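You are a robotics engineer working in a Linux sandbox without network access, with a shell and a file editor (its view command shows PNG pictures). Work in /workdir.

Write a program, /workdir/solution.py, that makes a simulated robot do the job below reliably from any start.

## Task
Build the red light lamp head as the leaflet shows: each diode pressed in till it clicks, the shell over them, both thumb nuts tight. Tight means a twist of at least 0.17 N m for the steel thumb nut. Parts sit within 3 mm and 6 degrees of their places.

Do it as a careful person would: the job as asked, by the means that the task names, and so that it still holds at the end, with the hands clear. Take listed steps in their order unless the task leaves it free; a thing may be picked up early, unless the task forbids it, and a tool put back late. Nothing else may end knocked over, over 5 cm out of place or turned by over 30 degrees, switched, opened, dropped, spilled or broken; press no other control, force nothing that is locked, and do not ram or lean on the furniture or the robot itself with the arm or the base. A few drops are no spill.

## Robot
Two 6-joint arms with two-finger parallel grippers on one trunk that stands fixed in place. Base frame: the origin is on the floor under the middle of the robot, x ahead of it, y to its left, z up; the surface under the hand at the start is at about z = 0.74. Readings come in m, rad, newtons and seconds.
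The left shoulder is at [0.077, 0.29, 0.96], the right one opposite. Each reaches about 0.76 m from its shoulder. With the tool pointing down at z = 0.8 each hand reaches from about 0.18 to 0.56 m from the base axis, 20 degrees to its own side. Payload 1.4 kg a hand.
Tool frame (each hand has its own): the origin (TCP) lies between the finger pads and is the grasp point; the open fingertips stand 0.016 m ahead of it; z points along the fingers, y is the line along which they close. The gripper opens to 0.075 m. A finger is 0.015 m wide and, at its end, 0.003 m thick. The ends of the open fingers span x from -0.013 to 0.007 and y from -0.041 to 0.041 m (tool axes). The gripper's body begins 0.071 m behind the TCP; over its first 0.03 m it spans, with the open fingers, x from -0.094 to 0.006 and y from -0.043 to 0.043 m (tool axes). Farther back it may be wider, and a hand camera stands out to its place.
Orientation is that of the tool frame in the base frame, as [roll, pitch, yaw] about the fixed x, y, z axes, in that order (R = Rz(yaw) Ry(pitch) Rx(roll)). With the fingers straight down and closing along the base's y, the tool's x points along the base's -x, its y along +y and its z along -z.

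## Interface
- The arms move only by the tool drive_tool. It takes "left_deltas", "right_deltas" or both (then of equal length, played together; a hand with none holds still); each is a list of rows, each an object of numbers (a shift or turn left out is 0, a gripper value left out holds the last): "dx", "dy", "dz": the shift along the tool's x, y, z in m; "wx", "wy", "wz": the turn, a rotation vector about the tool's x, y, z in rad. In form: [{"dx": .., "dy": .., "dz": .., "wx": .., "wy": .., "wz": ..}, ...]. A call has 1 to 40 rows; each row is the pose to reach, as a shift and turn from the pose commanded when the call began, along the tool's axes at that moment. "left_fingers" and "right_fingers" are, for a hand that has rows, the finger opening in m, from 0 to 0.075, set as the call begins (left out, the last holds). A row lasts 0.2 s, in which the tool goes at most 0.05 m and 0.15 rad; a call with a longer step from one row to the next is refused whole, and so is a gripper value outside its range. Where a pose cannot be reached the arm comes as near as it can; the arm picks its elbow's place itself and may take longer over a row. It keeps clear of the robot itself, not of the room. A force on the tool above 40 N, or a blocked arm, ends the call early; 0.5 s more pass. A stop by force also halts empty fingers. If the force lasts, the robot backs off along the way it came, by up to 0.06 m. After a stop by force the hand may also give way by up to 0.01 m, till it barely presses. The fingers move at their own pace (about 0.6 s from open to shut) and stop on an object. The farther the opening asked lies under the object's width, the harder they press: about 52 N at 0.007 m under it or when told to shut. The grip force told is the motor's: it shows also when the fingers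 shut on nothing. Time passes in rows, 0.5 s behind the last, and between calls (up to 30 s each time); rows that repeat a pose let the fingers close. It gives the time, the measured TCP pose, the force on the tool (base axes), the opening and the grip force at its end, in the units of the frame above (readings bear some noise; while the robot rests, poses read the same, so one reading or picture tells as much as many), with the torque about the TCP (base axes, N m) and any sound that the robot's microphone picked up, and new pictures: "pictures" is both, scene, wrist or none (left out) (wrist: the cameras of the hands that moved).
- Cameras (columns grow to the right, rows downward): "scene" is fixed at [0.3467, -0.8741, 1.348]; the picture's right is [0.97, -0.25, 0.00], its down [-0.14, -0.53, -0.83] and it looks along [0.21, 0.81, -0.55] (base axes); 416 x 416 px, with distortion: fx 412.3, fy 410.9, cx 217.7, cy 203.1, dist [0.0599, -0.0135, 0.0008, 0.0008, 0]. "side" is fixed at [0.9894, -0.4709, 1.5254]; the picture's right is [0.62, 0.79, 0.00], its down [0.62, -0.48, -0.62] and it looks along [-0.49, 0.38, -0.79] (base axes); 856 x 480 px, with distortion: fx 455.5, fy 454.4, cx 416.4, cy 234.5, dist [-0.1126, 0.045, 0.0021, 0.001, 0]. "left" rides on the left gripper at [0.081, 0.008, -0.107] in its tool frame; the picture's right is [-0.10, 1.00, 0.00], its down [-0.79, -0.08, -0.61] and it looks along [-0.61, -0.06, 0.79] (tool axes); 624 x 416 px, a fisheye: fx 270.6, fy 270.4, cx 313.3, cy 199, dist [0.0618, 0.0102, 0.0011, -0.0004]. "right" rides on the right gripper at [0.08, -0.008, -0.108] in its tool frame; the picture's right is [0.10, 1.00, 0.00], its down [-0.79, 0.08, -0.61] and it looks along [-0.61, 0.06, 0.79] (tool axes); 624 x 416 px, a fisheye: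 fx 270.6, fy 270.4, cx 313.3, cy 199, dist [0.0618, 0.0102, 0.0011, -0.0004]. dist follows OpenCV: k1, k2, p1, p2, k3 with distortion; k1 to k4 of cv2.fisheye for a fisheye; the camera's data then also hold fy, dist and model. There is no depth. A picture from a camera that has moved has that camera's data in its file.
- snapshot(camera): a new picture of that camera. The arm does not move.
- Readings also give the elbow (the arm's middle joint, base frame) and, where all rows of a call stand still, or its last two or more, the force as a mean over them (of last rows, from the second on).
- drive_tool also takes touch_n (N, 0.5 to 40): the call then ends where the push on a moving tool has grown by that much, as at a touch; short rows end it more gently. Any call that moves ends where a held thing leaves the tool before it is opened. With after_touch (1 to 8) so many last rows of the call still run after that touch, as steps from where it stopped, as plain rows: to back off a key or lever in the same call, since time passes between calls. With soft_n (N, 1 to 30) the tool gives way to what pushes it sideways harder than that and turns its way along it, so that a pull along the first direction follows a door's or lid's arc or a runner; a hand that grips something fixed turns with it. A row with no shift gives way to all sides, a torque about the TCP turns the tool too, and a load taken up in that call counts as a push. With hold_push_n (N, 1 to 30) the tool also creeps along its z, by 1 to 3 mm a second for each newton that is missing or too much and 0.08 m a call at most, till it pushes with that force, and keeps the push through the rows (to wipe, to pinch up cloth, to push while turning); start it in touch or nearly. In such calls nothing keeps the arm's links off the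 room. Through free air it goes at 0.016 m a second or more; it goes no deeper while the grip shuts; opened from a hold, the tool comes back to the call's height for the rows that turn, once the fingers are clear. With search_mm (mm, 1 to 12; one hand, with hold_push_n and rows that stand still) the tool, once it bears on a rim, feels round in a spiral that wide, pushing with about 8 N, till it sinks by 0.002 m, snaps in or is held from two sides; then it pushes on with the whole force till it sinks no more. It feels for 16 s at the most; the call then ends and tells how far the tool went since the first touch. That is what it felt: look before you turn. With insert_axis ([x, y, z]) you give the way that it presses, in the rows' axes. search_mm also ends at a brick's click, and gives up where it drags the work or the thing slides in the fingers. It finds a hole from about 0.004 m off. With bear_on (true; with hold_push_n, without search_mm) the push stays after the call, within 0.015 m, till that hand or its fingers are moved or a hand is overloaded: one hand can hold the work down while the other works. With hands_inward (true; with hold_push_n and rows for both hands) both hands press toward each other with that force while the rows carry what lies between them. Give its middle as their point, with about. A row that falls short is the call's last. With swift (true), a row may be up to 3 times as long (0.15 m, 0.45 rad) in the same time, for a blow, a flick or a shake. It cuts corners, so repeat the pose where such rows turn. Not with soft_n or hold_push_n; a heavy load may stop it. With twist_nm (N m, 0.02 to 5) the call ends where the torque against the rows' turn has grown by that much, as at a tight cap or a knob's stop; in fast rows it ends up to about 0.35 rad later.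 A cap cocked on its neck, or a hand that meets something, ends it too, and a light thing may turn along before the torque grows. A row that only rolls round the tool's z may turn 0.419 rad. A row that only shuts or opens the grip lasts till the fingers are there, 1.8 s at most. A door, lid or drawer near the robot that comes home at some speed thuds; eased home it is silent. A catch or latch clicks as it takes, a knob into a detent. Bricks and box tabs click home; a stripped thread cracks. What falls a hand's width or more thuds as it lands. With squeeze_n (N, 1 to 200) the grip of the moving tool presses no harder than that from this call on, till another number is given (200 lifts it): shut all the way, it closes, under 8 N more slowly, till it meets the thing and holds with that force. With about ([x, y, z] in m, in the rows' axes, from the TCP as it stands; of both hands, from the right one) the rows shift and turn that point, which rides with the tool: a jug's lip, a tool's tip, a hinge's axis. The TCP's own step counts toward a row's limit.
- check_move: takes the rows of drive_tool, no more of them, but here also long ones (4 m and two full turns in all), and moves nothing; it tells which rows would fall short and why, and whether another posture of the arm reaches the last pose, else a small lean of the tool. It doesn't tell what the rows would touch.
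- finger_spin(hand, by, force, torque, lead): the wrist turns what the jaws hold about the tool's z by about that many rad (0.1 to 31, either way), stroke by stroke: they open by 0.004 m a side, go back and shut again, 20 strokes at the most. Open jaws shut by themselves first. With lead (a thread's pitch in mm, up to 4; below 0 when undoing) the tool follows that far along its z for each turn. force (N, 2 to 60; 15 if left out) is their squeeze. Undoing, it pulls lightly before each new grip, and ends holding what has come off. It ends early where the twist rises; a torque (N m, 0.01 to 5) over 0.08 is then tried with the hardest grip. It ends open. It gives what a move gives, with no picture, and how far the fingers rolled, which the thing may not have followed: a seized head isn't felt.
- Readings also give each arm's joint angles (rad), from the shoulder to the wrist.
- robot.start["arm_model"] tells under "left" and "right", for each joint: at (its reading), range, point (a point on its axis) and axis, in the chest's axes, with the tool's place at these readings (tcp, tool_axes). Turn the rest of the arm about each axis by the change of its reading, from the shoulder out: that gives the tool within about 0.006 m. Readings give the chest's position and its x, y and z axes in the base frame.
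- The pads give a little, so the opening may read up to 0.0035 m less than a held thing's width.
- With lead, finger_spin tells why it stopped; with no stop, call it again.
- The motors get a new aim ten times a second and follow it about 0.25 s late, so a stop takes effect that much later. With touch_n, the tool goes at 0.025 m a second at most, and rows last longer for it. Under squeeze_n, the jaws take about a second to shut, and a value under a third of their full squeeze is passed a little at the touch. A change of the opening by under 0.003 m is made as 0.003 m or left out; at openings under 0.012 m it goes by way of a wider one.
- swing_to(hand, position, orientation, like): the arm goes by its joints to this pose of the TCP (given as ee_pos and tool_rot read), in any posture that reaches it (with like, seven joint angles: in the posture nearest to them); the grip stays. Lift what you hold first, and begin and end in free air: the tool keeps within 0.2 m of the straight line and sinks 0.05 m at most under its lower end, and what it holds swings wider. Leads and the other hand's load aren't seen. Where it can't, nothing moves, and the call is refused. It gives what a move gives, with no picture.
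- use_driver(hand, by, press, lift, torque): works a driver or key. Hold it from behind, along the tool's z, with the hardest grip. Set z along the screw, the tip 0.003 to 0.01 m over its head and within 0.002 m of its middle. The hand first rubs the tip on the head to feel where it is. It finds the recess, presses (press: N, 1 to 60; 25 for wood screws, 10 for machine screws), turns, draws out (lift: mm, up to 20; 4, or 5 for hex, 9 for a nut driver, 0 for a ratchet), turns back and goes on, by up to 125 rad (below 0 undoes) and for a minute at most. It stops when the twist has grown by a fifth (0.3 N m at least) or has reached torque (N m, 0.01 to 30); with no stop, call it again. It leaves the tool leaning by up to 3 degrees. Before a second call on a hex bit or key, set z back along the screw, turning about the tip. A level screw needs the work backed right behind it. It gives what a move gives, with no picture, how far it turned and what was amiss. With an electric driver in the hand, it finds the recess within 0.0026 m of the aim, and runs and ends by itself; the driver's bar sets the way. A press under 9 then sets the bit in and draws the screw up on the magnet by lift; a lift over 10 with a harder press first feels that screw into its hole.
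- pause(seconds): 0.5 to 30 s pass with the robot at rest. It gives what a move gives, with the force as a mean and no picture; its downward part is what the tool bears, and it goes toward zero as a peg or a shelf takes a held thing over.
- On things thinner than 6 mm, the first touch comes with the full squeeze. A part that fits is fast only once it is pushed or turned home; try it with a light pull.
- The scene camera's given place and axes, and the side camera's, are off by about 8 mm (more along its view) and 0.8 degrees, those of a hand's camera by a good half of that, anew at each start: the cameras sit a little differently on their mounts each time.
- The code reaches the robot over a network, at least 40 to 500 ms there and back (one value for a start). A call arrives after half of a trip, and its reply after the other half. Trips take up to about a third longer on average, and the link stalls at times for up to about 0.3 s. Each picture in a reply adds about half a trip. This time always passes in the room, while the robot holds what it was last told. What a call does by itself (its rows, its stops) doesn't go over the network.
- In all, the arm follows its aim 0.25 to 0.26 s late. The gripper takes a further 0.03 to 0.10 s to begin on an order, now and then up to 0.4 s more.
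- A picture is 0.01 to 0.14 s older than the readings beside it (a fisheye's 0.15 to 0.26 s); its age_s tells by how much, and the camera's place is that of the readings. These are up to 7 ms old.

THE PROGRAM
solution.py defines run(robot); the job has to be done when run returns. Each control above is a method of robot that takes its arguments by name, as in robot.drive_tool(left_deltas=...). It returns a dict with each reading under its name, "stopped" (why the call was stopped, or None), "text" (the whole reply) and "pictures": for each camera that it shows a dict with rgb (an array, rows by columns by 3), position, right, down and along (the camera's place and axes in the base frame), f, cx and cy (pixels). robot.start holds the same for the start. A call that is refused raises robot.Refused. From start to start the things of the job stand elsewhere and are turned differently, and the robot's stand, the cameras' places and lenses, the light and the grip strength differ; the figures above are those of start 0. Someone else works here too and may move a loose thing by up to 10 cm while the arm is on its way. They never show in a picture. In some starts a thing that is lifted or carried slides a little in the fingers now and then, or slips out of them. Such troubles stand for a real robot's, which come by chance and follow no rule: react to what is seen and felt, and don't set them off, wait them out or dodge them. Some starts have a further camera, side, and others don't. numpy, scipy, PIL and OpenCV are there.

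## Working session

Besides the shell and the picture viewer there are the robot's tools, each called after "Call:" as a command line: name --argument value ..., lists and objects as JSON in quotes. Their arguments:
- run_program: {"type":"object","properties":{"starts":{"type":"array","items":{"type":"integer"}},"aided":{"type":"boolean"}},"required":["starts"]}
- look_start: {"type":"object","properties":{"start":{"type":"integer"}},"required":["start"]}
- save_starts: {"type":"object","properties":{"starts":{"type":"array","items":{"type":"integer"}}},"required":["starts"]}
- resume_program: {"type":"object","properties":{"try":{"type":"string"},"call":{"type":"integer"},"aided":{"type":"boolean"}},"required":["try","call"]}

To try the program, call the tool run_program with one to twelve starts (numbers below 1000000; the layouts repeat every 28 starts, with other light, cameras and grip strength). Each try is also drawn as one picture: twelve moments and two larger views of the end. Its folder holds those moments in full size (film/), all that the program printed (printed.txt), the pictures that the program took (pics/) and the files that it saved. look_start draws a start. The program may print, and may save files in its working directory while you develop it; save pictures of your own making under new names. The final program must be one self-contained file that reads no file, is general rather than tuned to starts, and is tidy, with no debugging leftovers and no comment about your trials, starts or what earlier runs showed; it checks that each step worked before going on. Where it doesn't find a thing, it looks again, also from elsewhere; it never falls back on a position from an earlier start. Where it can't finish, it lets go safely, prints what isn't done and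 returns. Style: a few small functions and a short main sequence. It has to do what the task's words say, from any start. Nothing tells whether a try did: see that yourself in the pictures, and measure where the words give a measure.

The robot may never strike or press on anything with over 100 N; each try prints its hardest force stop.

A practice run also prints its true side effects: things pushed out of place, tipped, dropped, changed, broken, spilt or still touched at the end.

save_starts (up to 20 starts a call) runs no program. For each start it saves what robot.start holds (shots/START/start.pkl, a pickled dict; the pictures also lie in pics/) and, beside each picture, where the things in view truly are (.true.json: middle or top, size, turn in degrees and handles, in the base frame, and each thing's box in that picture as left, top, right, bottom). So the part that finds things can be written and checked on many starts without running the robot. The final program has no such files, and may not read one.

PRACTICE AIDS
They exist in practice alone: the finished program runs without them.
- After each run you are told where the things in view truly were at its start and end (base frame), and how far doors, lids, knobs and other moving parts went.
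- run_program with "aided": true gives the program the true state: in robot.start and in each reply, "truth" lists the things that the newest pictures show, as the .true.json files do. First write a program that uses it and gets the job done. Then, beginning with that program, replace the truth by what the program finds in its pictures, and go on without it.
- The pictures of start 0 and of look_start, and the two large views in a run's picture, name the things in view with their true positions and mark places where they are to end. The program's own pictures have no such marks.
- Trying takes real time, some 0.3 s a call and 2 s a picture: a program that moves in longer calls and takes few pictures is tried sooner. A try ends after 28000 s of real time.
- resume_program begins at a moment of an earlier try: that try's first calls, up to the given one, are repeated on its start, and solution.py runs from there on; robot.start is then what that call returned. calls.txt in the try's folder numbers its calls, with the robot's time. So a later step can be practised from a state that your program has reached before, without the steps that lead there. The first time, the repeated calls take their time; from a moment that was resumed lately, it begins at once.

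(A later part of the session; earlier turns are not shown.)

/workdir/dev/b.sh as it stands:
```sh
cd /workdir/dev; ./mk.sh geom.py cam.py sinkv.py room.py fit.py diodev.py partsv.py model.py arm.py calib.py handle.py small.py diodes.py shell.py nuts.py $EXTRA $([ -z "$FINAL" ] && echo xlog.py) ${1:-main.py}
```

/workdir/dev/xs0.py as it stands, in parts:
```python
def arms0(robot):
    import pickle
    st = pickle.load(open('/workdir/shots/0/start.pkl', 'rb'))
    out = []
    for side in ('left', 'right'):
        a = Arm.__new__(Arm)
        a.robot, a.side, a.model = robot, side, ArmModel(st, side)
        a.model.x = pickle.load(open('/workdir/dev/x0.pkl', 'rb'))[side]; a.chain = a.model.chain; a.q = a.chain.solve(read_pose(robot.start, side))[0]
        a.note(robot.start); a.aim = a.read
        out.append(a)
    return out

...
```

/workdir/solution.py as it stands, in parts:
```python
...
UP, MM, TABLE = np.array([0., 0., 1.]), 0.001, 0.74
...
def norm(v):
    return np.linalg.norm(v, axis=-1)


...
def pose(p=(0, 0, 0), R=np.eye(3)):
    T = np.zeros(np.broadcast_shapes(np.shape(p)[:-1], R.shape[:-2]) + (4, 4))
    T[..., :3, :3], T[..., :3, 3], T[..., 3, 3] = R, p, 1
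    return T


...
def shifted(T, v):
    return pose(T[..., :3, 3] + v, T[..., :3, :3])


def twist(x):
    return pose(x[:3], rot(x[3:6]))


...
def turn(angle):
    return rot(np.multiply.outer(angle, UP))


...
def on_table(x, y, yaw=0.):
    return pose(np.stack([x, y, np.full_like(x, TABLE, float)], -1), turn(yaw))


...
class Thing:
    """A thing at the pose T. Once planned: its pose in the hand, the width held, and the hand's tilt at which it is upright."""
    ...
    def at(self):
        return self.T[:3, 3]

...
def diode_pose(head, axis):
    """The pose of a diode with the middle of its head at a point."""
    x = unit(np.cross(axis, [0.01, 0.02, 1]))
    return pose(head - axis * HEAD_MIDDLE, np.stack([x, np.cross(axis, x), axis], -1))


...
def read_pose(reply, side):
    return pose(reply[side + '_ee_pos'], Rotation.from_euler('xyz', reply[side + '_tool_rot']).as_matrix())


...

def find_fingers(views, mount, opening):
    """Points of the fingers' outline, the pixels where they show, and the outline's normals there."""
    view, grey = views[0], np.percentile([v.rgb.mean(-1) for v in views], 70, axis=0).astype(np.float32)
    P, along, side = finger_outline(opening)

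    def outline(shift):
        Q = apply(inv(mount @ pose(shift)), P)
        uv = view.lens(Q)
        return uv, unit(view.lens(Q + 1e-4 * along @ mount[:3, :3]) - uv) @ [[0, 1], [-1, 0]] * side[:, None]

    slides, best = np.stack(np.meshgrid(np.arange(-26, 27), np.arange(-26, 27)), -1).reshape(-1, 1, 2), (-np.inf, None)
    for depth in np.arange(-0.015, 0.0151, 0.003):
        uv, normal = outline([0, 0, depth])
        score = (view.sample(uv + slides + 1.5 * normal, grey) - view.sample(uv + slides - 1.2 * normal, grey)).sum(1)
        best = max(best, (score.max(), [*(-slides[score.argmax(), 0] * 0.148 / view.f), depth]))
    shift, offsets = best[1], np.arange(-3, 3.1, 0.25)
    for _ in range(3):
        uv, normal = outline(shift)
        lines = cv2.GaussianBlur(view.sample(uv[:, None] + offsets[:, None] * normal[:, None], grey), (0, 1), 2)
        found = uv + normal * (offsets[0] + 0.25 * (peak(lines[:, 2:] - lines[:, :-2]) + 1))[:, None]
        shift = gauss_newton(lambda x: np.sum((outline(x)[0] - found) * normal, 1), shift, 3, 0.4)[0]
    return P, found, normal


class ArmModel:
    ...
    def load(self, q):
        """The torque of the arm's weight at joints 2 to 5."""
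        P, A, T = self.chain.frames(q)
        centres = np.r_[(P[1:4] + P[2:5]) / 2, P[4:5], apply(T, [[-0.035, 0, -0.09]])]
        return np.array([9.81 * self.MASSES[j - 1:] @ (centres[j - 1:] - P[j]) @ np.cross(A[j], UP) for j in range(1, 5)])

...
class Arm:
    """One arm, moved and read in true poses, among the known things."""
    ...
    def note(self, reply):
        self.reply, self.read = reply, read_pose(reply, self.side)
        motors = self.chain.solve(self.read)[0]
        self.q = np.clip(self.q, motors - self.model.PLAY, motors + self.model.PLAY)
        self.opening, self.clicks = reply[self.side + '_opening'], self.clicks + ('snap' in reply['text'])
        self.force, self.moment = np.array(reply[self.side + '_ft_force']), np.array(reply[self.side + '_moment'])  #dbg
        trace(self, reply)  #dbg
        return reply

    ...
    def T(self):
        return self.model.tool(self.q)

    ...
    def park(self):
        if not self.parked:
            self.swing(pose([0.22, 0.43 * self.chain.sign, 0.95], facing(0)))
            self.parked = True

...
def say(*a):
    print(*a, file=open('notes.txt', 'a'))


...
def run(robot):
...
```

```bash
    R = facing(side, tilt)
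    return inv(pose(np.stack([along, 0 * along, top - depth], -1) - R @ [0, 0, TIP], R)), abs(tilt) + 40 * abs(along)


def bench_cost(left, right, places):
    """A cost for how well both hands work on the sink at these places."""
    cost = 8 * norm(places[:, :2, 3] - [0.32, -0.06]) + np.sin(yaw_of(places) - rad(40)) ** 2
    for arm, points in ((left, SOCKETS[[0, 1, 6, 7]]), (right, STUDS)):
        for p in apply(places, points + UP * 0.02).swapaxes(0, 1):
            cost += 5 * np.maximum(0.45 - arm.model.room(pose(p, facing(arm.outward(p)))), 0)
    return cost


def free_places(things, half):
    """Places on the near part of the table for a flat thing of this half size, and a cost for what lies close by."""
    places = on_table(*grid(np.arange(0.26, 0.43, 0.02), np.arange(-0.3, 0.1, 0.02), rad(np.arange(-180, 180, 10))))
    gaps = clearance([Thing(t.kind, shifted(t.T, UP * 0.03)) for t in things], places, plane(pose(), 0.038, half, 0.014).reshape(-1, 3))
    return places[gaps > 0.008], 3 * (1 - gaps[gaps > 0.008] / 0.03) ** 2


def draw_sink_near(left, right, sink):
    """Carries the sink to the bench, where both hands reach it from above."""
    for _ in range(6):
        refind_sink(right, sink)
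        places, cost = free_places([t for t in right.things if t is not sink], BOARD_HALF)
        cost += bench_cost(left, right, places)
        if bench_cost(left, right, sink.T[None]) < cost.min() + 0.5:
            return say('bench', sink.at * 1e3, np.degrees(yaw_of(sink.T)), cost.min())  #dbg
            return
        arm = right if sink.at[1] < 0.03 else left
        good, (grasps, awkward) = np.argsort(cost)[:150], long_grasps(BOARD_TOP, (0.013, 0.018))
        poses = sink.T @ inv(grasps)
        onward = lambda k: [min(cost[good] - cost.min() + arm.rate(places[good] @ inv(g), hand_points(OPEN)[::5], 0.004, [sink])) for g in grasps[k]]
        k = arm.choose(poses, awkward, lambda k: arm.rate(poses[k], hand_points(OPEN), 0.005) + onward(k))
        sink.grasp, sink.width = None if k is None else grasps[k], 2 * BOARD_HALF[1]
        if k is not None and take(arm, sink, OPEN, 35, lambda view: resight_sink(view, sink)):
            poses = places @ inv(sink.grasp)
            k = arm.choose(poses, cost, lambda k: arm.rate(poses[k], hand_points(OPEN), 0.004))
            set_down(arm, shifted(arm.T, -UP * 0.025) if k is None else poses[k])
            sink.T = on_table(*(arm.T @ sink.grasp)[:2, 3], yaw_of(arm.T @ sink.grasp))
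        arm.things += [sink] * (sink not in arm.things)
    raise Stuck('the heat sink could not be drawn near')


def refine_calibration(arms, sink, first):
    """Adds pictures of the sink at its new place to the calibration."""
    for arm in arms:
        note_sightings(arm, sight_sink(arm, sink.T, 4), sink.T, 1, 0.008)
    sink.T = calibrate([arm.model for arm in arms], [first, sink.T])[1]
    say('recal', [(len(a.model.sightings), round(float(a.model.misses(a.model.x, [first, sink.T]).std()), 2)) for a in arms])  #dbg
E
cat > small.py <<'E'
from handle import *

# ---------------------------------------------------------------- bringing a diode or a nut upright into an upright hand

# The hand's tilts at which it can stand a thing on the table.
STANDING = rad([-41, 53])


def round_grasps(middle, side, tilts):
    """Ways to hold a round thing across its side (from, to along its axis): its pose in the hand, the tilt, a cost."""
    tilt, x, z = grid(rad(tilts), np.arange(-6, 7, 3) * MM, np.arange(9, 18.1, 1.5) * MM)
    grasps = pose(np.stack([x, 0 * x, z], -1), facing(0 * tilt, tilt).swapaxes(1, 2)) @ pose(-UP * middle)
    x_on, _, z_on = apply(grasps, np.outer(np.linspace(*side, 14), UP)).transpose(2, 0, 1)
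    inside = np.min([TIP - z_on, FINGER_BACK - x_on, (x_on - FINGER[0, 1] + 0.91 * (TIP - z_on)) * 0.74], 0)
    contact = np.clip(inside / MM / 4 + 0.55, 0, 1).sum(1)
    cost = 8 / (contact + 0.5) + np.where((tilt > STANDING[0]) & (tilt < STANDING[1]), 1.5 * (tilt != 0) + 0.5 * abs(tilt), 6 + 0.5 * abs(np.cos(tilt)))
    usable = (contact > 1) & ((tilt != 0) | ((x == 0) & (abs(z - 0.014) < 0.0025)))
    return grasps[usable], tilt[usable], cost[usable]


def grasps_of(kind):
    """Poses of a diode or nut in the hand, with the hand's tilt at which it is upright, a cost, and the width held."""
    if kind == 'nut':
        ways = round_grasps(0, (-NUT_HALF, NUT_HALF), np.arange(-30, 51, 5))
        return *ways, np.full(len(ways[0]), 2 * NUT_RADIUS)
    grasps, tilt, cost = round_grasps(HEAD_MIDDLE, (-0.005, 0.008), np.r_[-120:-55:10, -48:-35:2, -30:41:10, 44:55:3, 60:121:10])
    ends = np.array([pose([x * MM, 0, z * MM], rot([s * np.pi / 2, 0, 0])) for x in (-2, 0, 2) for z in (11, 13) for s in (-1, 1)])
    ones = np.ones(len(ends))
    return np.r_[grasps, ends], np.r_[tilt, ones * np.pi], np.r_[cost, ones * 9], np.r_[2 * RADIUS + 0 * tilt, ones * 2 * HALF_LENGTH]


def plan_grasp(arm, thing):
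    """Notes the best way to take a diode or nut, and gives the opening to approach it with, or None."""
    grasps, tilt, cost, width = grasps_of(thing.kind)
    k, spin, slack = grid(np.arange(len(grasps)), rad(np.arange(0, 360, 15)), (0.008, 0.014))
    spun = thing.T @ pose(R=turn(spin))
    poses = spun @ inv(grasps[k])
    cost = cost[k] + 0.6 * (slack < 0.01) + 0.5 * abs(poses[:, 2, 1]) + np.random.uniform(0, max(thing.tries, 0), len(grasps))[k]
    cost[(poses[:, 2, 2] > -0.55) | (apply(poses, BODY)[..., 2].min(1) < TABLE + 0.001)] = np.inf

    def further(some):
        extra, others = np.zeros(len(some)), [t for t in arm.things if t is not thing]
        for held, wide in set(zip(width[k[some]], slack[some])):
            these = (width[k[some]] == held) & (slack[some] == wide)
            points = np.r_[hand_points(held + wide), finger_points(held)[:80]]
            blocked = clearance(others, shifted(poses[some[these]], UP * 0.012), points, 0.003) < 0.001
            extra[these] = np.where(blocked, np.inf, arm.rate(poses[some[these]], points, 0.003, [thing]))
        return extra

    best = arm.choose(poses, cost, further)
    if best is not None:
        say('   plan', arm.side, 'lean %.0f' % np.degrees(tilt[k[best]]), 'at', grasps[k[best]][:3, 3] * 1e3, 'w', width[k[best]], slack[best], 'tilt %.0f roll %.0f' % (np.degrees(np.arcsin(-poses[best][2, 0])), np.degrees(np.arcsin(poses[best][2, 1]))), 'cost %.1f of %.1f' % (cost[best], arm.cost))  #dbg
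        thing.T, thing.grasp, thing.tilt, thing.width = spun[best], grasps[k[best]], tilt[k[best]], width[k[best]]
        return thing.width + slack[best]


def inspect(arm, thing):
    """Looks closely at a diode or nut and its neighbours; gives it as it is found now, or None."""
    p, trays = thing.at, [t for t in of_kind(arm.things, 'tray', 'dish') if t.distance(thing.at[None]) < 0.03]
    views = arm.survey(p + circle(5, 0.012), 3 if trays and thing.kind == 'diode' else 2, 0.15)
    for tray in trays:
        match, T, _ = fit_outline(views, PARTS[tray.kind], tray.T, ON_TABLE, (5, 3, 2))
        tray.T = T if match > 0.3 else tray.T
    near = lambda t: t.kind == thing.kind and norm((t.at - p)[:2]) < 0.045
    found = [t for t in (find_diodes if thing.kind == 'diode' else find_nuts)(views, p[:2], (0.07, 0.07), arm.things) if near(t)]
    arm.things[:] = [t for t in arm.things if not near(t) and not any(t.kind == f.kind and norm(t.at - f.at) < 0.012 for f in found)] + found
    again = min((t for t in found if t.colour == thing.colour), key=lambda t: norm(t.at - p), default=None)
    if again:
        again.tries = thing.tries
        check(views[-1], again)  #dbg
    return again


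def stage(arm):
    """Stands the held diode or nut on the free table, or else lays it there so that it can be taken at a slant."""
    thing, sign = arm.held, arm.chain.sign
    x, y, heading, option = grid(np.arange(0.24, 0.47, 0.02), np.arange(0, 0.41, 0.02) * sign, rad(np.arange(-180, 180, 15)), range(4))
    spots, room = on_table(x, y, heading), np.concatenate([circle(12, 0.04, 0.012), circle(6, 0.02, 0.012)])
    cost = 3 * np.hypot(x - 0.31, y + 0.06 - 0.14 * sign)
    if STANDING[0] < thing.tilt < STANDING[1]:
        lean = -0.02 * option * np.sign(thing.tilt)
        places = spots @ pose(-UP * thing.corners()[:, 2].min(), rot(np.outer(lean, [0, -1, 0])))
        then = pose(spots[:, :3, 3] + UP * 0.027, facing(arm.outward(spots[:, :3, 3])))
        cost += 20 * abs(lean)
    else:
        places = spots @ pose(UP * RADIUS, rot([0, -np.pi / 2, 0]) @ turn(option * np.pi / 2))
        then = spots @ pose([-0.012, 0, 0.022], facing(0, rad(49)))
    poses, points = places @ inv(thing.grasp), hand_points(thing.width + 0.016)
    cost[poses[:, 2, 2] > -0.55] = np.inf
    further = lambda k: np.minimum(arm.rate(poses[k], points, 0.005), 99 + 0 * arm.rate(poses[k], BODY, 0.001)) + arm.rate(then[k], points, 0.005) \
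        + np.where(clearance(arm.things, spots[k], room) < 0.011, 10, 0) + 6 * np.maximum(0.45 - arm.model.room(then[k]), 0)
    k = arm.choose(poses, cost, further)
    if k is None:
        raise Stuck('no free place was found for a %s' % thing.kind)
    say('   stage at', spots[k][:2, 3] * 1e3, 'heading %.0f option %d cost %.1f' % (np.degrees(heading[k]), option[k], arm.cost))  #dbg
    thing.tries = -2
    return set_down(arm, poses[k])


def fetch(hand, sink, kind, colour):
    """Gives the arm that holds a diode or nut upright in its upright hand, by way of the table where that is needed."""
    lost = False
    for _ in range(12):
        loose = lambda: [t for t in of_kind(hand.things, kind) if t.colour == colour]
        if lost or min((t.tries for t in loose()), default=9) > 2:
            survey(hand, sink)
        thing, lost = min(loose(), key=lambda t: 0.15 * t.tries + norm(t.at - sink.at), default=None), True
        if thing:
            arm = min(hand, hand.other, key=lambda arm: norm((thing.at - arm.chain.base)[:2]) - 0.12 * (arm is hand))
            thing = inspect(arm, thing)
        if not thing:
            say('   not found')  #dbg
            continue
        opening, ready = plan_grasp(arm, thing), thing.T[2, 2] > 0.999
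        thing.tries = max(thing.tries, 0) + 1

        def sighted(view):
            match, T = align(view, head_parts(colour) if kind == 'diode' else PARTS[kind], thing.T)
            return T if match > 0.35 else None

        if not opening: say('   no plan')  #dbg
        if not opening or not take(arm, thing, opening, 200, sighted):
            lost = thing not in arm.things
        elif ready and thing.tilt == 0:
            return arm
        else:
            lost = not stage(arm)
    raise Stuck('no %s %s could be taken' % (colour, kind))


def hover(arm, sink, point, heading):
    """Brings the middle of the held thing to just above a point of the sink; gives the hand's pose for that point, or None."""
    at = lambda S, height: pose(apply(S, point) + UP * height - facing(heading) @ arm.held.grasp[:3, 3], facing(heading))
    arm.travel(at(sink.T, 0.038))
    if not holds(arm):
        return None
    arm.move(at(sink.T, 0.024))
    S = resight_sink(arm.look(), sink)
    if S is None or not holds(arm):
        say('   no sink' if S is None else '   lost')  #dbg
        return None
    arm.move(at(S, 0.012), pace=0.005)
    arm.settle(at(S, 0.012), 0.0005, 3)
    check_hover(arm, sink, point, at(S, 0.012))  #dbg
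    return at(S, 0) if holds(arm) else None


def fit_part(left, right, sink, kind, colour, put):
    """Fetches a diode or nut till put, which is given the arm that holds it, has fitted it."""
    for _ in range(6):
        arm = fetch(left if kind == 'diode' else right, sink, kind, colour)
        if put(arm):
            return
        if not (holds(arm) and stage(arm)):
            survey(arm, sink)
        draw_sink_near(left, right, sink)
    raise Stuck('a %s %s could not be put in its place' % (colour, kind))
E
cat > diodes.py <<'E'
from small import *

# ---------------------------------------------------------------- step 3: the diodes

# The leaflet's pattern: the sockets of each colour, in the order in which they are filled.
PATTERN = {'red': (0, 3, 4, 7), 'black': (1, 2, 5, 6)}


def press_in(arm, sink, socket):
    """Presses the upright diode in the hand into a socket; tells whether it went in."""
    seat, headings = SOCKETS[socket] + UP * 0.0055, yaw_of(sink.T) + np.arange(4) * np.pi / 2
    poses = pose(apply(sink.T, seat) + UP * 0.018, facing(headings))
    k = arm.choose(poses, np.array([0.5, 0, 0.5, 0]), lambda k: arm.rate(poses[k], BODY, 0.02) + 4 * np.maximum(0.6 - arm.model.room(poses[k]), 0))
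    home, clicks = None if k is None else hover(arm, sink, seat, headings[k]), arm.clicks
    if home is None:
        return False
    arm.push(28, search_mm=4)
    say('   pressed', (arm.T - home)[:3, 3] * 1e3, 'F', arm.force)  #dbg
    for attempt in range(3):
        if arm.clicks > clicks or arm.T[2, 3] - home[2, 3] > 0.004:
            break
        if attempt:
            arm.push(1.5)
            arm.grip(0.022)
            arm.grip(0)
        arm.push(30)
        say('   pressed again', (arm.T - home)[:3, 3] * 1e3, 'F', arm.force)  #dbg
    arm.push(1.5)
    if arm.clicks == clicks and (arm.T[2, 3] - home[2, 3] > 0.004 or not holds(arm)):
        arm.rise(0.03)
        return False
    let_go(arm, 0.026)
    sink.filled[socket] = arm.clicks > clicks
    return True


def fit_diodes(left, right, sink):
    for colour, sockets in PATTERN.items():
        for socket in sockets:
            TAG[0] = 'd%d' % socket  #dbg
            fit_part(left, right, sink, 'diode', colour, lambda arm: press_in(arm, sink, socket))
            if not sink.filled[socket]:
                raise Stuck('a %s diode did not click' % colour)
            say('DONE', socket, 'real %.0f' % (time.time() - T0))  #dbg
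E
cat > shell.py <<'E'
from diodes import *

# ---------------------------------------------------------------- step 4: the shell

def seat_poses(sink, grasp):
    """The hand's poses at which the shell, held by this grasp, is home either way round."""
    return sink.T @ SHELL_SEAT @ pose(R=turn([0, np.pi])) @ inv(grasp)


def take_shell(arm, sink):
    """Looks closely at the loose shell and takes it across its width; tells whether it came along."""
    for shell in of_kind(arm.things, 'shell'):
        match, T = fit_shell(arm.survey(apply(shell.T, shell.corners(4)), 2, 0.2), shell.T)
        say('   shell %.2f' % match, T[:3, 3] * 1e3, T[:3, 2] * 57, np.degrees(yaw_of(T)))  #dbg
        shell.T = pose(T[:3, 3], turn(yaw_of(T))) if T[2, 2] > np.cos(rad(3)) else T
        grasps, awkward = long_grasps(SHELL_HALF, (0.006, 0.008, 0.01))
        grasps, awkward = np.r_[grasps, grasps], np.r_[awkward, awkward + 1] + 100 * np.tile(grasps[:, 2, 3], 2)
        openings, poses = np.repeat([0.072, 0.064], len(grasps) // 2), shell.T @ inv(grasps)
        further = lambda k: [arm.rate(poses[[i]], hand_points(openings[i]), 0.003, [shell])[0]
                             + arm.rate(seat_poses(sink, grasps[i]), BODY, 0.02).min() for i in k]
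        k = arm.choose(poses, awkward, further) if match > 0.45 else None

        def sighted(view):
            match, T = align(view, PARTS['shell'], shell.T)
            return T if match > 0.4 else None

        if k is not None:
            say('   plan', grasps[k][:3, 3] * 1e3, 'tilt %.0f' % np.degrees(np.arcsin(-poses[k][2, 0])), openings[k], arm.cost)  #dbg
            shell.grasp, shell.width = grasps[k], 2 * BOARD_HALF[1]
            return take(arm, shell, openings[k], 30, sighted)
    return False


def aim_shell(arm, sink):
    """Holds the shell beside the sink and sees both in one picture; gives the hand's pose for putting it home, or None."""
    shell, homes = arm.held, seat_poses(sink, arm.held.grasp)
    way, side = (a.astype(int) for a in grid((0, 1), (-1, 1)))
    poses = shifted(homes[way], UP * 0.04 + np.outer(side, sink.T[:3, 1]) * 0.075)
    k = arm.choose(poses, 0 * way, lambda k: arm.rate(poses[k], BODY, 0.02) + arm.rate(homes[way[k]], BODY, 0.02))
    if k is None:
        return None
    arm.travel(poses[k])
    view = arm.look()
    match, T = fit_shell([view], arm.T @ shell.grasp)
    say('   in hand %.2f' % match, untwist(inv(arm.T @ shell.grasp) @ T) * [1e3, 1e3, 1e3, 57, 57, 57])  #dbg
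    shell.grasp = inv(arm.T) @ T if match > 0.45 else shell.grasp
    view.free *= cv2.fillPoly(np.ones_like(view.free), [outline(view, apply(T, shell.corners(4) * 1.05), 80)[1].astype(np.int32)], 0)
    S = search_sink(view, sink, 0.12)
    return None if S is None else shifted(seat_poses(sink, shell.grasp)[way[k]], S[:3, 3] - sink.at)


def lower_shell(arm, home):
    """Feels the held shell onto the studs and over the diodes, and lets go if it went all the way."""
    arm.move(shifted(home, UP * 0.04), pace=0.01)
    arm.move(shifted(home, UP * 0.031), pace=0.004)
    arm.settle(shifted(home, UP * 0.031), 0.0005)
    check_shell(arm)  #dbg
    down = (-UP @ arm.T[:3, :3]).tolist()
    for _ in range(2):
        if holds(arm) and arm.T[2, 3] - home[2, 3] > 0.003:
            arm.push(10, search_mm=4, insert_axis=down)
            say('   lowered', (arm.T - home)[:3, 3] * 1e3, arm.force)  #dbg
    if holds(arm) and arm.T[2, 3] - home[2, 3] < 0.003:
        arm.push(1.5)
        let_go(arm, 0.07)
        return True
    arm.rise(home[2, 3] + 0.045 - arm.T[2, 3])
    return False


def shell_is_home(arm, sink):
    """Whether the shell shows level on the board, with the diodes in its holes."""
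    seat = sink.T @ SHELL_SEAT
    match, T = fit_shell(arm.survey(apply(seat, SOCKETS * [1.5, 1.5, 0]), 2, 0.17), seat, 'lamp')
    say('   home? %.2f' % match, untwist(inv(seat) @ T) * [1e3, 1e3, 1e3, 57, 57, 57])  #dbg
    return match > 0.5 and abs(T[2, 3] - seat[2, 3]) < 0.003 and T[2, 2] > np.cos(rad(2.5))


def lay_shell_down(arm):
    places, cost = free_places(arm.things, BOARD_HALF + [0, 0.014])
    poses = shifted(places, UP * SHELL_HALF) @ inv(arm.held.grasp)
    k = arm.choose(poses, cost, lambda k: arm.rate(poses[k], hand_points(OPEN), 0.003))
    if k is None:
        raise Stuck('no free place was found for the shell')
    set_down(arm, poses[k])


def fit_the_shell(left, right, sink):
    TAG[0] = 'shell'  #dbg
    for attempt in range(6):
        if attempt:
            survey(left, sink)
        draw_sink_near(left, right, sink)
        for _ in range(4 * take_shell(right, sink)):
            home = aim_shell(right, sink)
            if home is None or not holds(right) or lower_shell(right, home) or not holds(right):
                break
        if holds(right):
            lay_shell_down(right)
        elif not of_kind(right.things, 'shell') and shell_is_home(right, sink):
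            sink.covered = True
            say('DONE shell', 'real %.0f' % (time.time() - T0))  #dbg
            return
    raise Stuck('the shell could not be put over the diodes')
E
cat > nuts.py <<'E'
from shell import *

# ---------------------------------------------------------------- step 5: the thumb nuts

# A nut drops onto its stud till the thread takes, so far above its seat; it then runs freely for most of that.
THREAD, PITCH, FREE_RUN = 0.005, 0.0008, 30
NUT_SEAT, NUT_IN_HAND = BOARD_TOP + 2 * SHELL_HALF + NUT_HALF, 0.0155


def roll_range(arm, sink, p):
    """The first and last heading of the widest clockwise turn that the upright hand can make at a point."""
    headings = arm.outward(p) + np.arange(2.3, -2.3, -0.05)
    blocked = np.flatnonzero(np.r_[True, arm.rate(pose(p, facing(headings)), BODY, 0.015, [sink]) > 0.5, True])
    k = np.diff(blocked).argmax()
    if blocked[k + 1] - blocked[k] < 20:
        raise Stuck('the hand cannot turn a nut where the lamp stands')
    return headings[blocked[k]], headings[blocked[k + 1] - 2]


def roll(arm, p, first, last, **options):
    """Turns the upright hand about a point from one heading to another; gives the heading that it got to."""
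    arm.follow(pose(p, facing(np.r_[np.linspace(first, last, int(abs(last - first) / 0.13) + 2)[1:], last])), **options)
    return last + np.angle(np.exp(1j * (yaw_of(arm.T) + np.pi - last))) if not arm.reply['stopped'] else \
        (first + last) / 2 + np.angle(np.exp(1j * (yaw_of(arm.T) + np.pi - (first + last) / 2)))


def start_nut(arm, sink, stud):
    """Drops the upright nut in the hand onto a stud and turns it till the thread takes; tells whether it went on."""
    start = stud * [1, 1, 0] + UP * (NUT_SEAT + THREAD)
    first, last = roll_range(arm, sink, apply(sink.T, start) + UP * NUT_IN_HAND)
    home = hover(arm, sink, start, first)
    if home is None:
        return False
    arm.push(7, search_mm=4)
    say('   dropped', (arm.T - home)[:3, 3] * 1e3, arm.force)  #dbg
    if arm.T[2, 3] - home[2, 3] > 0.004 or not holds(arm):
        arm.rise(0.03)
        return False
    sink.turned = first - roll(arm, arm.T[:3, 3], first, last, hold_push_n=5)
    say('   first turn %.1f' % sink.turned, (arm.T - home)[:3, 3] * 1e3, arm.force, arm.moment * 100)  #dbg
    release_nut(arm)
    return True


def release_nut(arm):
    arm.push(1.5)
    arm.drive([shifted(arm.aim, UP * 0.002)] * 3, 2 * NUT_RADIUS + 0.014)
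    arm.held = None


def regrip_nut(arm, sink, stud):
    """Turns the open hand back above the nut and grips it anew; gives the point to turn about and the range of the turn."""
    grip = stud * [1, 1, 0] + UP * (NUT_SEAT + NUT_IN_HAND + max(THREAD - sink.turned * PITCH / (2 * np.pi), 0))
    for _ in range(4):
        first, last = roll_range(arm, sink, apply(sink.T, grip))
        now = (first + last) / 2 + np.angle(np.exp(1j * (yaw_of(arm.T) + np.pi - (first + last) / 2)))
        arm.rise(0.012)
        arm.catch_up()
        roll(arm, apply(sink.T, grip) + UP * 0.014, now, first)
        arm.catch_up()
        S = search_sink(arm.look(), sink, 0.12)
        if S is None:
            arm.rise(0.03)
            refind_sink(arm, sink)
            arm.travel(pose(apply(sink.T, grip) + UP * 0.03, facing(first)), fingers=2 * NUT_RADIUS + 0.014)
            continue
        T = pose(apply(S, grip), facing(first))
        arm.follow([shifted(T, UP * 0.012), T, T], pace=0.005)
        arm.settle(T, tries=2)
        check_nut(arm, sink, T)  #dbg
        arm.grip(0)
        if abs(arm.opening + 0.0012 - 2 * NUT_RADIUS) < 0.003:
            return T[:3, 3], first, last
        say('   bad grip', arm.opening)  #dbg
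        arm.grip(2 * NUT_RADIUS + 0.014)
    raise Stuck('a nut could not be gripped on its stud')


def twist_home(arm, sink, p, heading, last):
    """Bears down on the gripped nut and turns it by small steps; tells whether it got so tight that the lamp turned along.

    Under that load the lamp's friction on the table is about twice the twist that is asked for.
    """
    arm.push(26)
    resight_sink(arm.look(), sink)
    while heading - 0.3 > last:
        before = sink.T
        reached = roll(arm, arm.T[:3, 3] * [0, 0, 1] + p * [1, 1, 0], heading, heading - 0.3, hold_push_n=26)
        seen = search_sink(arm.look(), sink, 0.06)
        along = -yaw_of(inv(before) @ sink.T)
        say('   step %.2f turned %.1f along %.1f match %.2f' % (heading - reached, sink.turned, np.degrees(along), sink.match), (arm.T[:3, 3] - p) * 1e3, arm.force, 'Mz %.2f' % arm.moment[2], 'open %.1f' % (arm.opening * 1e3), truth_of('sink', 'nut', p))  #dbg
        sink.turned, heading = sink.turned + heading - reached, reached
        if seen is None or along > 0.09:
            return seen is not None
    return False


def tighten(arm, sink, stud):
    for _ in range(30):
        p, first, last = regrip_nut(arm, sink, stud)
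        if sink.turned < FREE_RUN - 1:
            sink.turned += first - roll(arm, p, first, max(last, first + sink.turned - FREE_RUN), hold_push_n=4)
            say('   stroke to %.1f' % sink.turned, (arm.T[:3, 3] - p) * 1e3, arm.force, 'Mz %.2f' % arm.moment[2])  #dbg
            tight = False
        else:
            tight = twist_home(arm, sink, p, first, last)
        release_nut(arm)
        if tight:
            arm.rise(0.04)
            return
    raise Stuck('a nut did not get tight')


def fit_nuts(left, right, sink):
    for stud in STUDS:
        TAG[0] = 'nut%d' % (stud[0] > 0)  #dbg
        draw_sink_near(left, right, sink)
        tighten(fit_part(left, right, sink, 'nut', 'steel', lambda arm: start_nut(arm, sink, stud)), sink, stud)
        say('DONE nut', 'real %.0f' % (time.time() - T0))  #dbg
E
sed -i 's/^        if put(arm):\n            return$//' small.py && python3 - <<'E'
s=open('small.py').read()
s=s.replace("        if put(arm):\n            return\n","        if put(arm):\n            return arm\n").replace("has fitted it.\"\"\"","has fitted it; gives that arm.\"\"\"")
s=s.replace("np.minimum(arm.rate(poses[k], points, 0.005), 99 + 0 * arm.rate(poses[k], BODY, 0.001))","arm.rate(shifted(poses[k], UP * MM), points, 0.005)")
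open('small.py','w').write(s)
s=open('xlog.py').read()
a=s.index("def check(view")
s=s[:a]+'''def check(view, d):
    t = nearest_truth(view, d.kind, d.at)
    say('%s t=%.0f v%d %s' % (TAG[0], view.clock, view.n, d.colour), d.at * 1e3, 'tilt %.0f az %.0f m %.2f tries %d' % (np.degrees(np.arccos(d.T[2, 2])), np.degrees(np.arctan2(d.T[1, 2], d.T[0, 2])), getattr(d, 'match', 0), d.tries), t and ('true', ((d.at - t['centre']) * 1e3).round(1).tolist(), t['tilt']) or '')


def check_hover(arm, sink, point, goal):
    out = ['   hover miss', untwist(inv(goal) @ arm.T) * [1e3, 1e3, 1e3, 57, 57, 57]]
    if VIEWS[-1].truth:
        v = arm.look(); t, s = nearest_truth(v, arm.held.kind, arm.T[:3, 3]), nearest_truth(v, 'sink', sink.at)
        if t and s: out += ['true offset', (t['centre'] - apply(nearer_twin(on_table(*s['centre'][:2], rad(s['yaw'])), sink.T), point)) * 1e3, t['tilt']]
    say(*out)


def truth_of(a, b, p):
    return [(t['centre'], t['yaw'], t['tilt']) for t in (nearest_truth(VIEWS[-1], a, p), nearest_truth(VIEWS[-1], b, p)) if t]


def check_shell(arm):
    if VIEWS[-1].truth:
        arm.look(); say('   over', truth_of('sink', 'shell', arm.T[:3, 3]))


def check_nut(arm, sink, T):
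    say('   regrip t=%.0f match %.2f yaw %.1f' % (arm.reply['clock'], sink.match, np.degrees(yaw_of(sink.T))), (arm.T - T)[:3, 3] * 1e3, T[:3, 3] * 1e3, truth_of('sink', 'nut', T[:3, 3]))
'''
s=s.replace("""    if r['stopped'] or extra: say(""","""    extra = [l for l in extra if 'as much as was asked' not in l and not l.startswith('stops so far')]
    if extra: say(""")
s=s.replace("clock=r['clock']))","clock=r['clock'], moment=arm.moment))")
open('xlog.py','w').write(s)
E
cat > main.py <<'E'
from nuts import *

# ---------------------------------------------------------------- the job

def run(robot):
    np.random.seed(0)
    sink = Thing('sink', on_table(0.48, -0.1))
    sink.filled, sink.covered, things = {}, False, [sink]
    left, right = Arm(robot, 'left', things), Arm(robot, 'right', things)
    left.other, right.other = right, left
    try:
        TAG[0] = 'cal'  #dbg
        calibrate_arms(robot, (right, left), sink)
        first = sink.T
        TAG[0] = 'survey'  #dbg
        survey(left, sink)
        TAG[0] = 'sink'  #dbg
        draw_sink_near(left, right, sink)
        refine_calibration((right, left), sink, first)
        fit_diodes(left, right, sink)
        keep(left, right, sink, 'diodes')  #dbg
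        fit_the_shell(left, right, sink)
        keep(left, right, sink, 'shell')  #dbg
        fit_nuts(left, right, sink)
        left.park()
        right.park()
    except Stuck as reason:
        print('Not done:', reason)
    finally:  #dbg
        dump(S=sink.T, models=(left.model.x, right.model.x), kept=KEPT)  #dbg
E
cat >> xlog.py <<'E'


KEPT = {}


def keep(left, right, sink, name):
    KEPT[name] = dict(clock=max(left.reply['clock'], right.reply['clock']), sink=sink.T.tolist(), filled=dict(sink.filled), covered=sink.covered,
                      things=[(t.kind, t.T.tolist(), t.colour) for t in left.things if t is not sink],
                      arms=[dict(x=a.model.x.tolist(), aim=a.aim.tolist(), q=a.q.tolist(), parked=a.parked) for a in (left, right)])
E
sed -i 's/handle.py diodes.py/handle.py small.py diodes.py shell.py nuts.py/' b.sh; ./b.sh; python3 -m pyflakes ../solution.py 2>/dev/null | head; python3 -c "
import pickle; s=pickle.load(open('../shots/0/start.pkl','rb')); print(s['arm_model']['left']['range'])"
```

```text
built 1718
[[-2.58309, 3.01942], [-1.53589, 2.05949], [0.0, 0.0], [0.03491, 3.05433], [-1.53589, 1.53589], [0.03491, 3.10669], [-2.05949, 2.05949]]
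```

```bash
cd /workdir/dev && cat > mock.py <<'E'
# runs ../solution.py on a kinematic stand-in, with the finding of things faked, to catch coding errors
import sys, os, pickle, numpy as np, time
sys.path.insert(0, '/workdir'); os.makedirs('/tmp/mock', exist_ok=True); start = pickle.load(open('/workdir/shots/0/start.pkl', 'rb')); os.chdir('/tmp/mock')
if os.path.exists('notes.txt'): os.remove('notes.txt')
import solution as S
from solution import *
ARMS = {}
class Robot:
    Refused = RuntimeError
    def __init__(s): s.start, s.T, s.o, s.t, s.calls = start, {k: read_pose(start, k) for k in ('left', 'right')}, dict(left=.075, right=.075), 0, 0
    def reply(s, text=''):
        r = dict(stopped=None, text=text, clock=s.t)
        for k in s.T: r.update({k + '_ee_pos': s.T[k][:3, 3], k + '_tool_rot': Rotation.from_matrix(s.T[k][:3, :3]).as_euler('xyz'), k + '_opening': s.o[k], k + '_ft_force': [0, 0, 0], k + '_moment': [0, 0, 0]})
        return r
    def snapshot(s, camera): return dict(pictures={camera: start['pictures'][camera]})
    def drive_tool(s, **kw):
        k = 'left' if 'left_deltas' in kw else 'right'; rows = np.array([list(r.values()) for r in kw[k + '_deltas']]); text = ''
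        st = np.diff(np.r_[np.zeros((1, 6)), rows], axis=0); assert len(rows) <= 40 and norm(st[:, :3]).max() < .05 and norm(st[:, 3:]).max() < .16, st
        s.T[k] = s.T[k] @ twist(rows[-1]); s.t += .2 * len(rows) + .7; s.calls += 1
        if k + '_fingers' in kw: s.o[k] = kw[k + '_fingers'] or (ARMS[k].held.width if ARMS[k].held else .0246) - .0012
        if 'search_mm' in kw: s.T[k] = shifted(s.T[k], -UP * (.031 if 'insert_axis' in kw else .012)); text = 'heard: snap'
        return s.reply(text)
init = S.Arm.__init__
def spy(a, *x): init(a, *x); ARMS[a.side] = a
S.Arm.__init__ = spy
WORLD = [Thing('diode', diode_pose(np.array([.44 + .046 * (i // 2), .027 + .046 * (i % 2) + .09 * (i < 2), .762 - .014 * (i < 2)]), UP if i > 1 else np.array([1., 0, 0])), ('red', 'black')[i % 2]) for i in range(8)] + [Thing('nut', pose([.587, -.412, .751]), 'steel'), Thing('nut', pose([.485, -.2, .747]), 'steel')]
for w in WORLD: w.match = 1
def cal(robot, arms, sink): sink.T = on_table(.477, -.103, .26); [a.park() for a in arms]
S.calibrate_arms, S.refine_calibration, S.dump = cal, lambda *a: None, lambda **k: None
def resight(view, sink):
    sink.match = 1
    if sink.covered and getattr(sink, 'turned', 0) > 40: sink.T = sink.T @ pose(R=turn(-.1)); sink.turned = 39.9 if sink.turned < 41 else 0
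    return sink.T
S.resight_sink = resight
S.find_tray = lambda v, kind, a: [Thing(kind, on_table(.545, .05) if kind == 'tray' else on_table(.55, -.37))]
S.find_shell = lambda v: [Thing('shell', pose([.55, -.342, .751]))]
def finder(kind):
    def f(v, a, r, things):
        if r[0] > .1: return [w for w in WORLD if w.kind == kind]
        out = [t for t in things if t.kind == kind and norm(t.at[:2] - a) < .045]
        for t in out: t.T = pose(t.at) if t.T[2, 2] > .98 else t.T
        return out
    return f
S.find_diodes, S.find_nuts = finder('diode'), finder('nut')
S.align, S.fit_shell, S.fit_outline = lambda v, p, T: (1, T), lambda v, T, p=0: (1, T), lambda v, p, T, *a: (1, T, 0)
R = Robot(); t0 = time.time(); S.run(R); print('time', R.t, 'calls', R.calls, 'cpu', time.time() - t0, 'pictures', len(getattr(S, 'VIEWS', [])))
E
python3 mock.py; grep -v "take:\|down:\|hover\|pressed\|heard" /tmp/mock/notes.txt | tail -62 | cut -c1-170
```

```text
   [t=3.1 cal] ['']
   [t=6.4 cal] ['']
   [t=9.7 survey] ['']
   [t=13.2 survey] ['']
   [t=19.1 survey] ['']
   [t=24.4 survey] ['']
   [t=28.5 survey] ['']
   [t=31.2 survey] ['']
   [t=35.9 survey] ['']
   [t=38.8 survey] ['']
   [t=42.5 survey] ['']
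   [t=45.8 survey] ['']
   [t=51.5 survey] ['']
   [t=54.4 survey] ['']
   [t=58.5 survey] ['']
survey t=36 [('r', 437, 117, 748, 1.0), ('b', 437, 163, 748, 1.0), ('r', 486, 27, 759, 1.0), ('b', 486, 73, 759, 1.0), ('r', 532, 27, 759, 1.0), ('b', 532, 73, 759, 1.0),
   [t=62.8 sink] ['']
   [t=66.3 sink] ['']
   [t=67.4 sink] ['']
   [t=69.3 sink] ['']
   [t=70.2 sink] ['']
   [t=71.5 sink] ['']
   [t=73.2 sink] ['']
   [t=75.7 sink] ['']
   [t=77.0 sink] ['']
   [t=79.9 sink] ['']
   [t=81.2 sink] ['']
   [t=83.1 sink] ['']
   [t=85.2 sink] ['']
bench [300.4 -40.3 740. ] 39.90832381338297 0.2145441484123878
   [t=89.7 d0] ['']
   [t=94.8 d0] ['']
   [t=99.5 d0] ['']
   [t=102.8 d0] ['']
d0 t=103 v17 red [486.  27. 759.] tilt 0 az 0 m 1.00 tries 0 
   plan left lean 0 at [ 0.  0. 15.] w 0.016 0.014 tilt -0 roll 0 cost 0.8 of 0.9
   [t=105.7 d0] ['']
   [t=106.8 d0] ['']
   [t=108.7 d0] ['']
   [t=109.6 d0] ['']
   [t=110.9 d0] ['']
   [t=112.6 d0] ['']
   [t=115.7 d0] ['']
   [t=116.8 d0] ['']
   [t=118.3 d0] ['']
   [t=119.2 d0] ['']
   [t=123.4 d0] ['']
   [t=124.7 d0] ['']
   [t=126.6 d0] ['']
DONE 0 real 4
   [t=129.5 d3] ['']
   [t=134.0 d3] ['']Traceback (most recent call last):
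  File "/workdir/dev/mock.py", line 46, in <module>
    R = Robot(); t0 = time.time(); S.run(R); print('time', R.t, 'calls', R.calls, 'cpu', time.time() - t0, 'pictures', len(getattr(S, 'VIEWS', [])))
                                   ~~~~~^^^
  File "/workdir/solution.py", line 1706, in run
    fit_diodes(left, right, sink)
    ~~~~~~~~~~^^^^^^^^^^^^^^^^^^^
  File "/workdir/solution.py", line 1393, in fit_diodes
    fit_part(left, right, sink, 'diode', colour, lambda arm: press_in(arm, sink, socket))
    ~~~~~~~~^^^^^^^^^^^^^^^^^^^^^^^^^^^^^^^^^^^^^^^^^^^^^^^^^^^^^^^^^^^^^^^^^^^^^^^^^^^^^
  File "/workdir/solution.py", line 1346, in fit_part
    arm = fetch(left if kind == 'diode' else right, sink, kind, colour)
  File "/workdir/solution.py", line 1305, in fetch
    thing = inspect(arm, thing)
  File "/workdir/solution.py", line 1255, in inspect
    views = arm.survey(p + circle(5, 0.012), 3 if trays and thing.kind == 'diode' else 2, 0.15)
  File "/workdir/solution.py", line 948, in survey
    views.append(self.look_at(points, views, near))
                 ~~~~~~~~~~~~^^^^^^^^^^^^^^^^^^^^^
  File "/workdir/solution.py", line 942, in look_at
    self.travel(poses[k], fingers=OPEN)
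    ~~~~~~~~~~~^^^^^^^^^^^^^^^^^^^^^^^^
  File "/workdir/solution.py", line 859, in travel
    self.swing(T, **options)
    ~~~~~~~~~~^^^^^^^^^^^^^^
  File "/workdir/solution.py", line 875, in swing
    self.drive([self.chain.fk(q) for q in np.transpose([np.interp(at, rows, q) for q in way.T])], **options)
    ~~~~~~~~~~^^^^^^^^^^^^^^^^^^^^^^^^^^^^^^^^^^^^^^^^^^^^^^^^^^^^^^^^^^^^^^^^^^^^^^^^^^^^^^^^^^^^^^^^^^^^^^
  File "/workdir/solution.py", line 813, in drive
    reply, self.aim = self.note(self.robot.drive_tool(**options)), rows[-1]
                                ~~~~~~~~~~~~~~~~~~~~~^^^^^^^^^^^
  File "/workdir/dev/mock.py", line 18, in drive_tool
    st = np.diff(np.r_[np.zeros((1, 6)), rows], axis=0); assert len(rows) <= 40 and norm(st[:, :3]).max() < .05 and norm(st[:, 3:]).max() < .16, st
                                                                ^^^^^^^^^^^^^^^^^^^^^^^^^^^^^^^^^^^^^^^^^^^^^^^^^^^^^^^^^^^^^^^^^^^^^^^^^^^^^^^
AssertionError: [[ 0.   0.  -0.   0.   0.   0.1]
 [ 0.   0.  -0.   0.   0.   0.1]
 [ 0.   0.  -0.   0.   0.   0.1]
 [ 0.   0.  -0.   0.   0.   0.1]
 [ 0.   0.  -0.   0.   0.   0.1]
 [ 0.   0.  -0.   0.   0.   0.1]
 [ 0.   0.  -0.   0.   0.   0.1]
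 [ 0.   0.  -0.   0.   0.   0.1]
 [-0.   0.  -0.   0.   0.   0.1]
 [-0.   0.  -0.   0.   0.   0.1]
 [-0.   0.  -0.   0.   0.   0.1]
 [-0.   0.  -0.   0.   0.   0.1]
 [-0.   0.  -0.   0.   0.   0.1]
 [-0.   0.  -0.   0.   0.   0.1]
 [-0.   0.   0.   0.   0.   0.1]
 [-0.   0.   0.   0.   0.   0.1]
 [ 0.  -0.   0.   0.1  0.   0.1]
 [ 0.  -0.   0.   0.1  0.   0.1]
 [ 0.  -0.   0.   0.1  0.   0.1]
 [ 0.  -0.   0.   0.1  0.   0.1]
 [ 0.  -0.   0.   0.1 -0.   0.1]
 [ 0.  -0.   0.   0.1 -0.   0.1]
 [ 0.  -0.   0.   0.1 -0.   0.1]
 [ 0.  -0.   0.   0.1 -0.   0.1]
 [ 0.  -0.   0.   0.1 -0.   0.1]
 [ 0.  -0.   0.   0.1 -0.   0.1]
 [ 0.  -0.   0.   0.1 -0.   0.1]
 [ 0.  -0.   0.  -2.5 -0.5 -5.6]
 [ 0.  -0.   0.  -0.   0.1  0.1]
 [ 0.  -0.   0.  -0.   0.1  0.1]
 [ 0.  -0.   0.  -0.   0.1  0.1]
 [ 0.   0.   0.   0.   0.   0. ]]
```

```bash
cd /workdir/dev && sed -i 's/st = np.diff(np.r_\[np.zeros((1, 6)), rows\], axis=0);/W = [np.eye(4)] + [twist(r) for r in rows]; st = np.array([untwist(inv(a) @ b) for a, b in zip(W, W[1:])]);/' mock.py && python3 mock.py 2>&1 | tail -12; grep -v "take:\|down:\|hover\|pressed\|heard\|\[''\]" /tmp/mock/notes.txt | tail -n +36 | awk '!/step/ || NR%6==0' | cut -c1-150 | head -70
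```

```text
Not done: no red diode could be taken
time 462.19999999999993 calls 192 cpu 24.200299739837646 pictures 57
d3 t=415 v52 red [320.2  80.2 740.1] tilt 90 az 90 m 1.00 tries -2 
   plan left lean -90 at [ 0.   0.  16.5] w 0.016 0.014 tilt -0 roll 0 cost 7.3 of 10.1
   stage at [300.  80.] heading -90 option 0 cost 0.1
d3 t=442 v55 red [300.4  80.4 740.1] tilt 90 az 90 m 1.00 tries -2 
   plan left lean -90 at [ 0.   0.  16.5] w 0.016 0.014 tilt -0 roll 0 cost 7.3 of 10.2
   stage at [300.  80.] heading -90 option 0 cost 0.1
```

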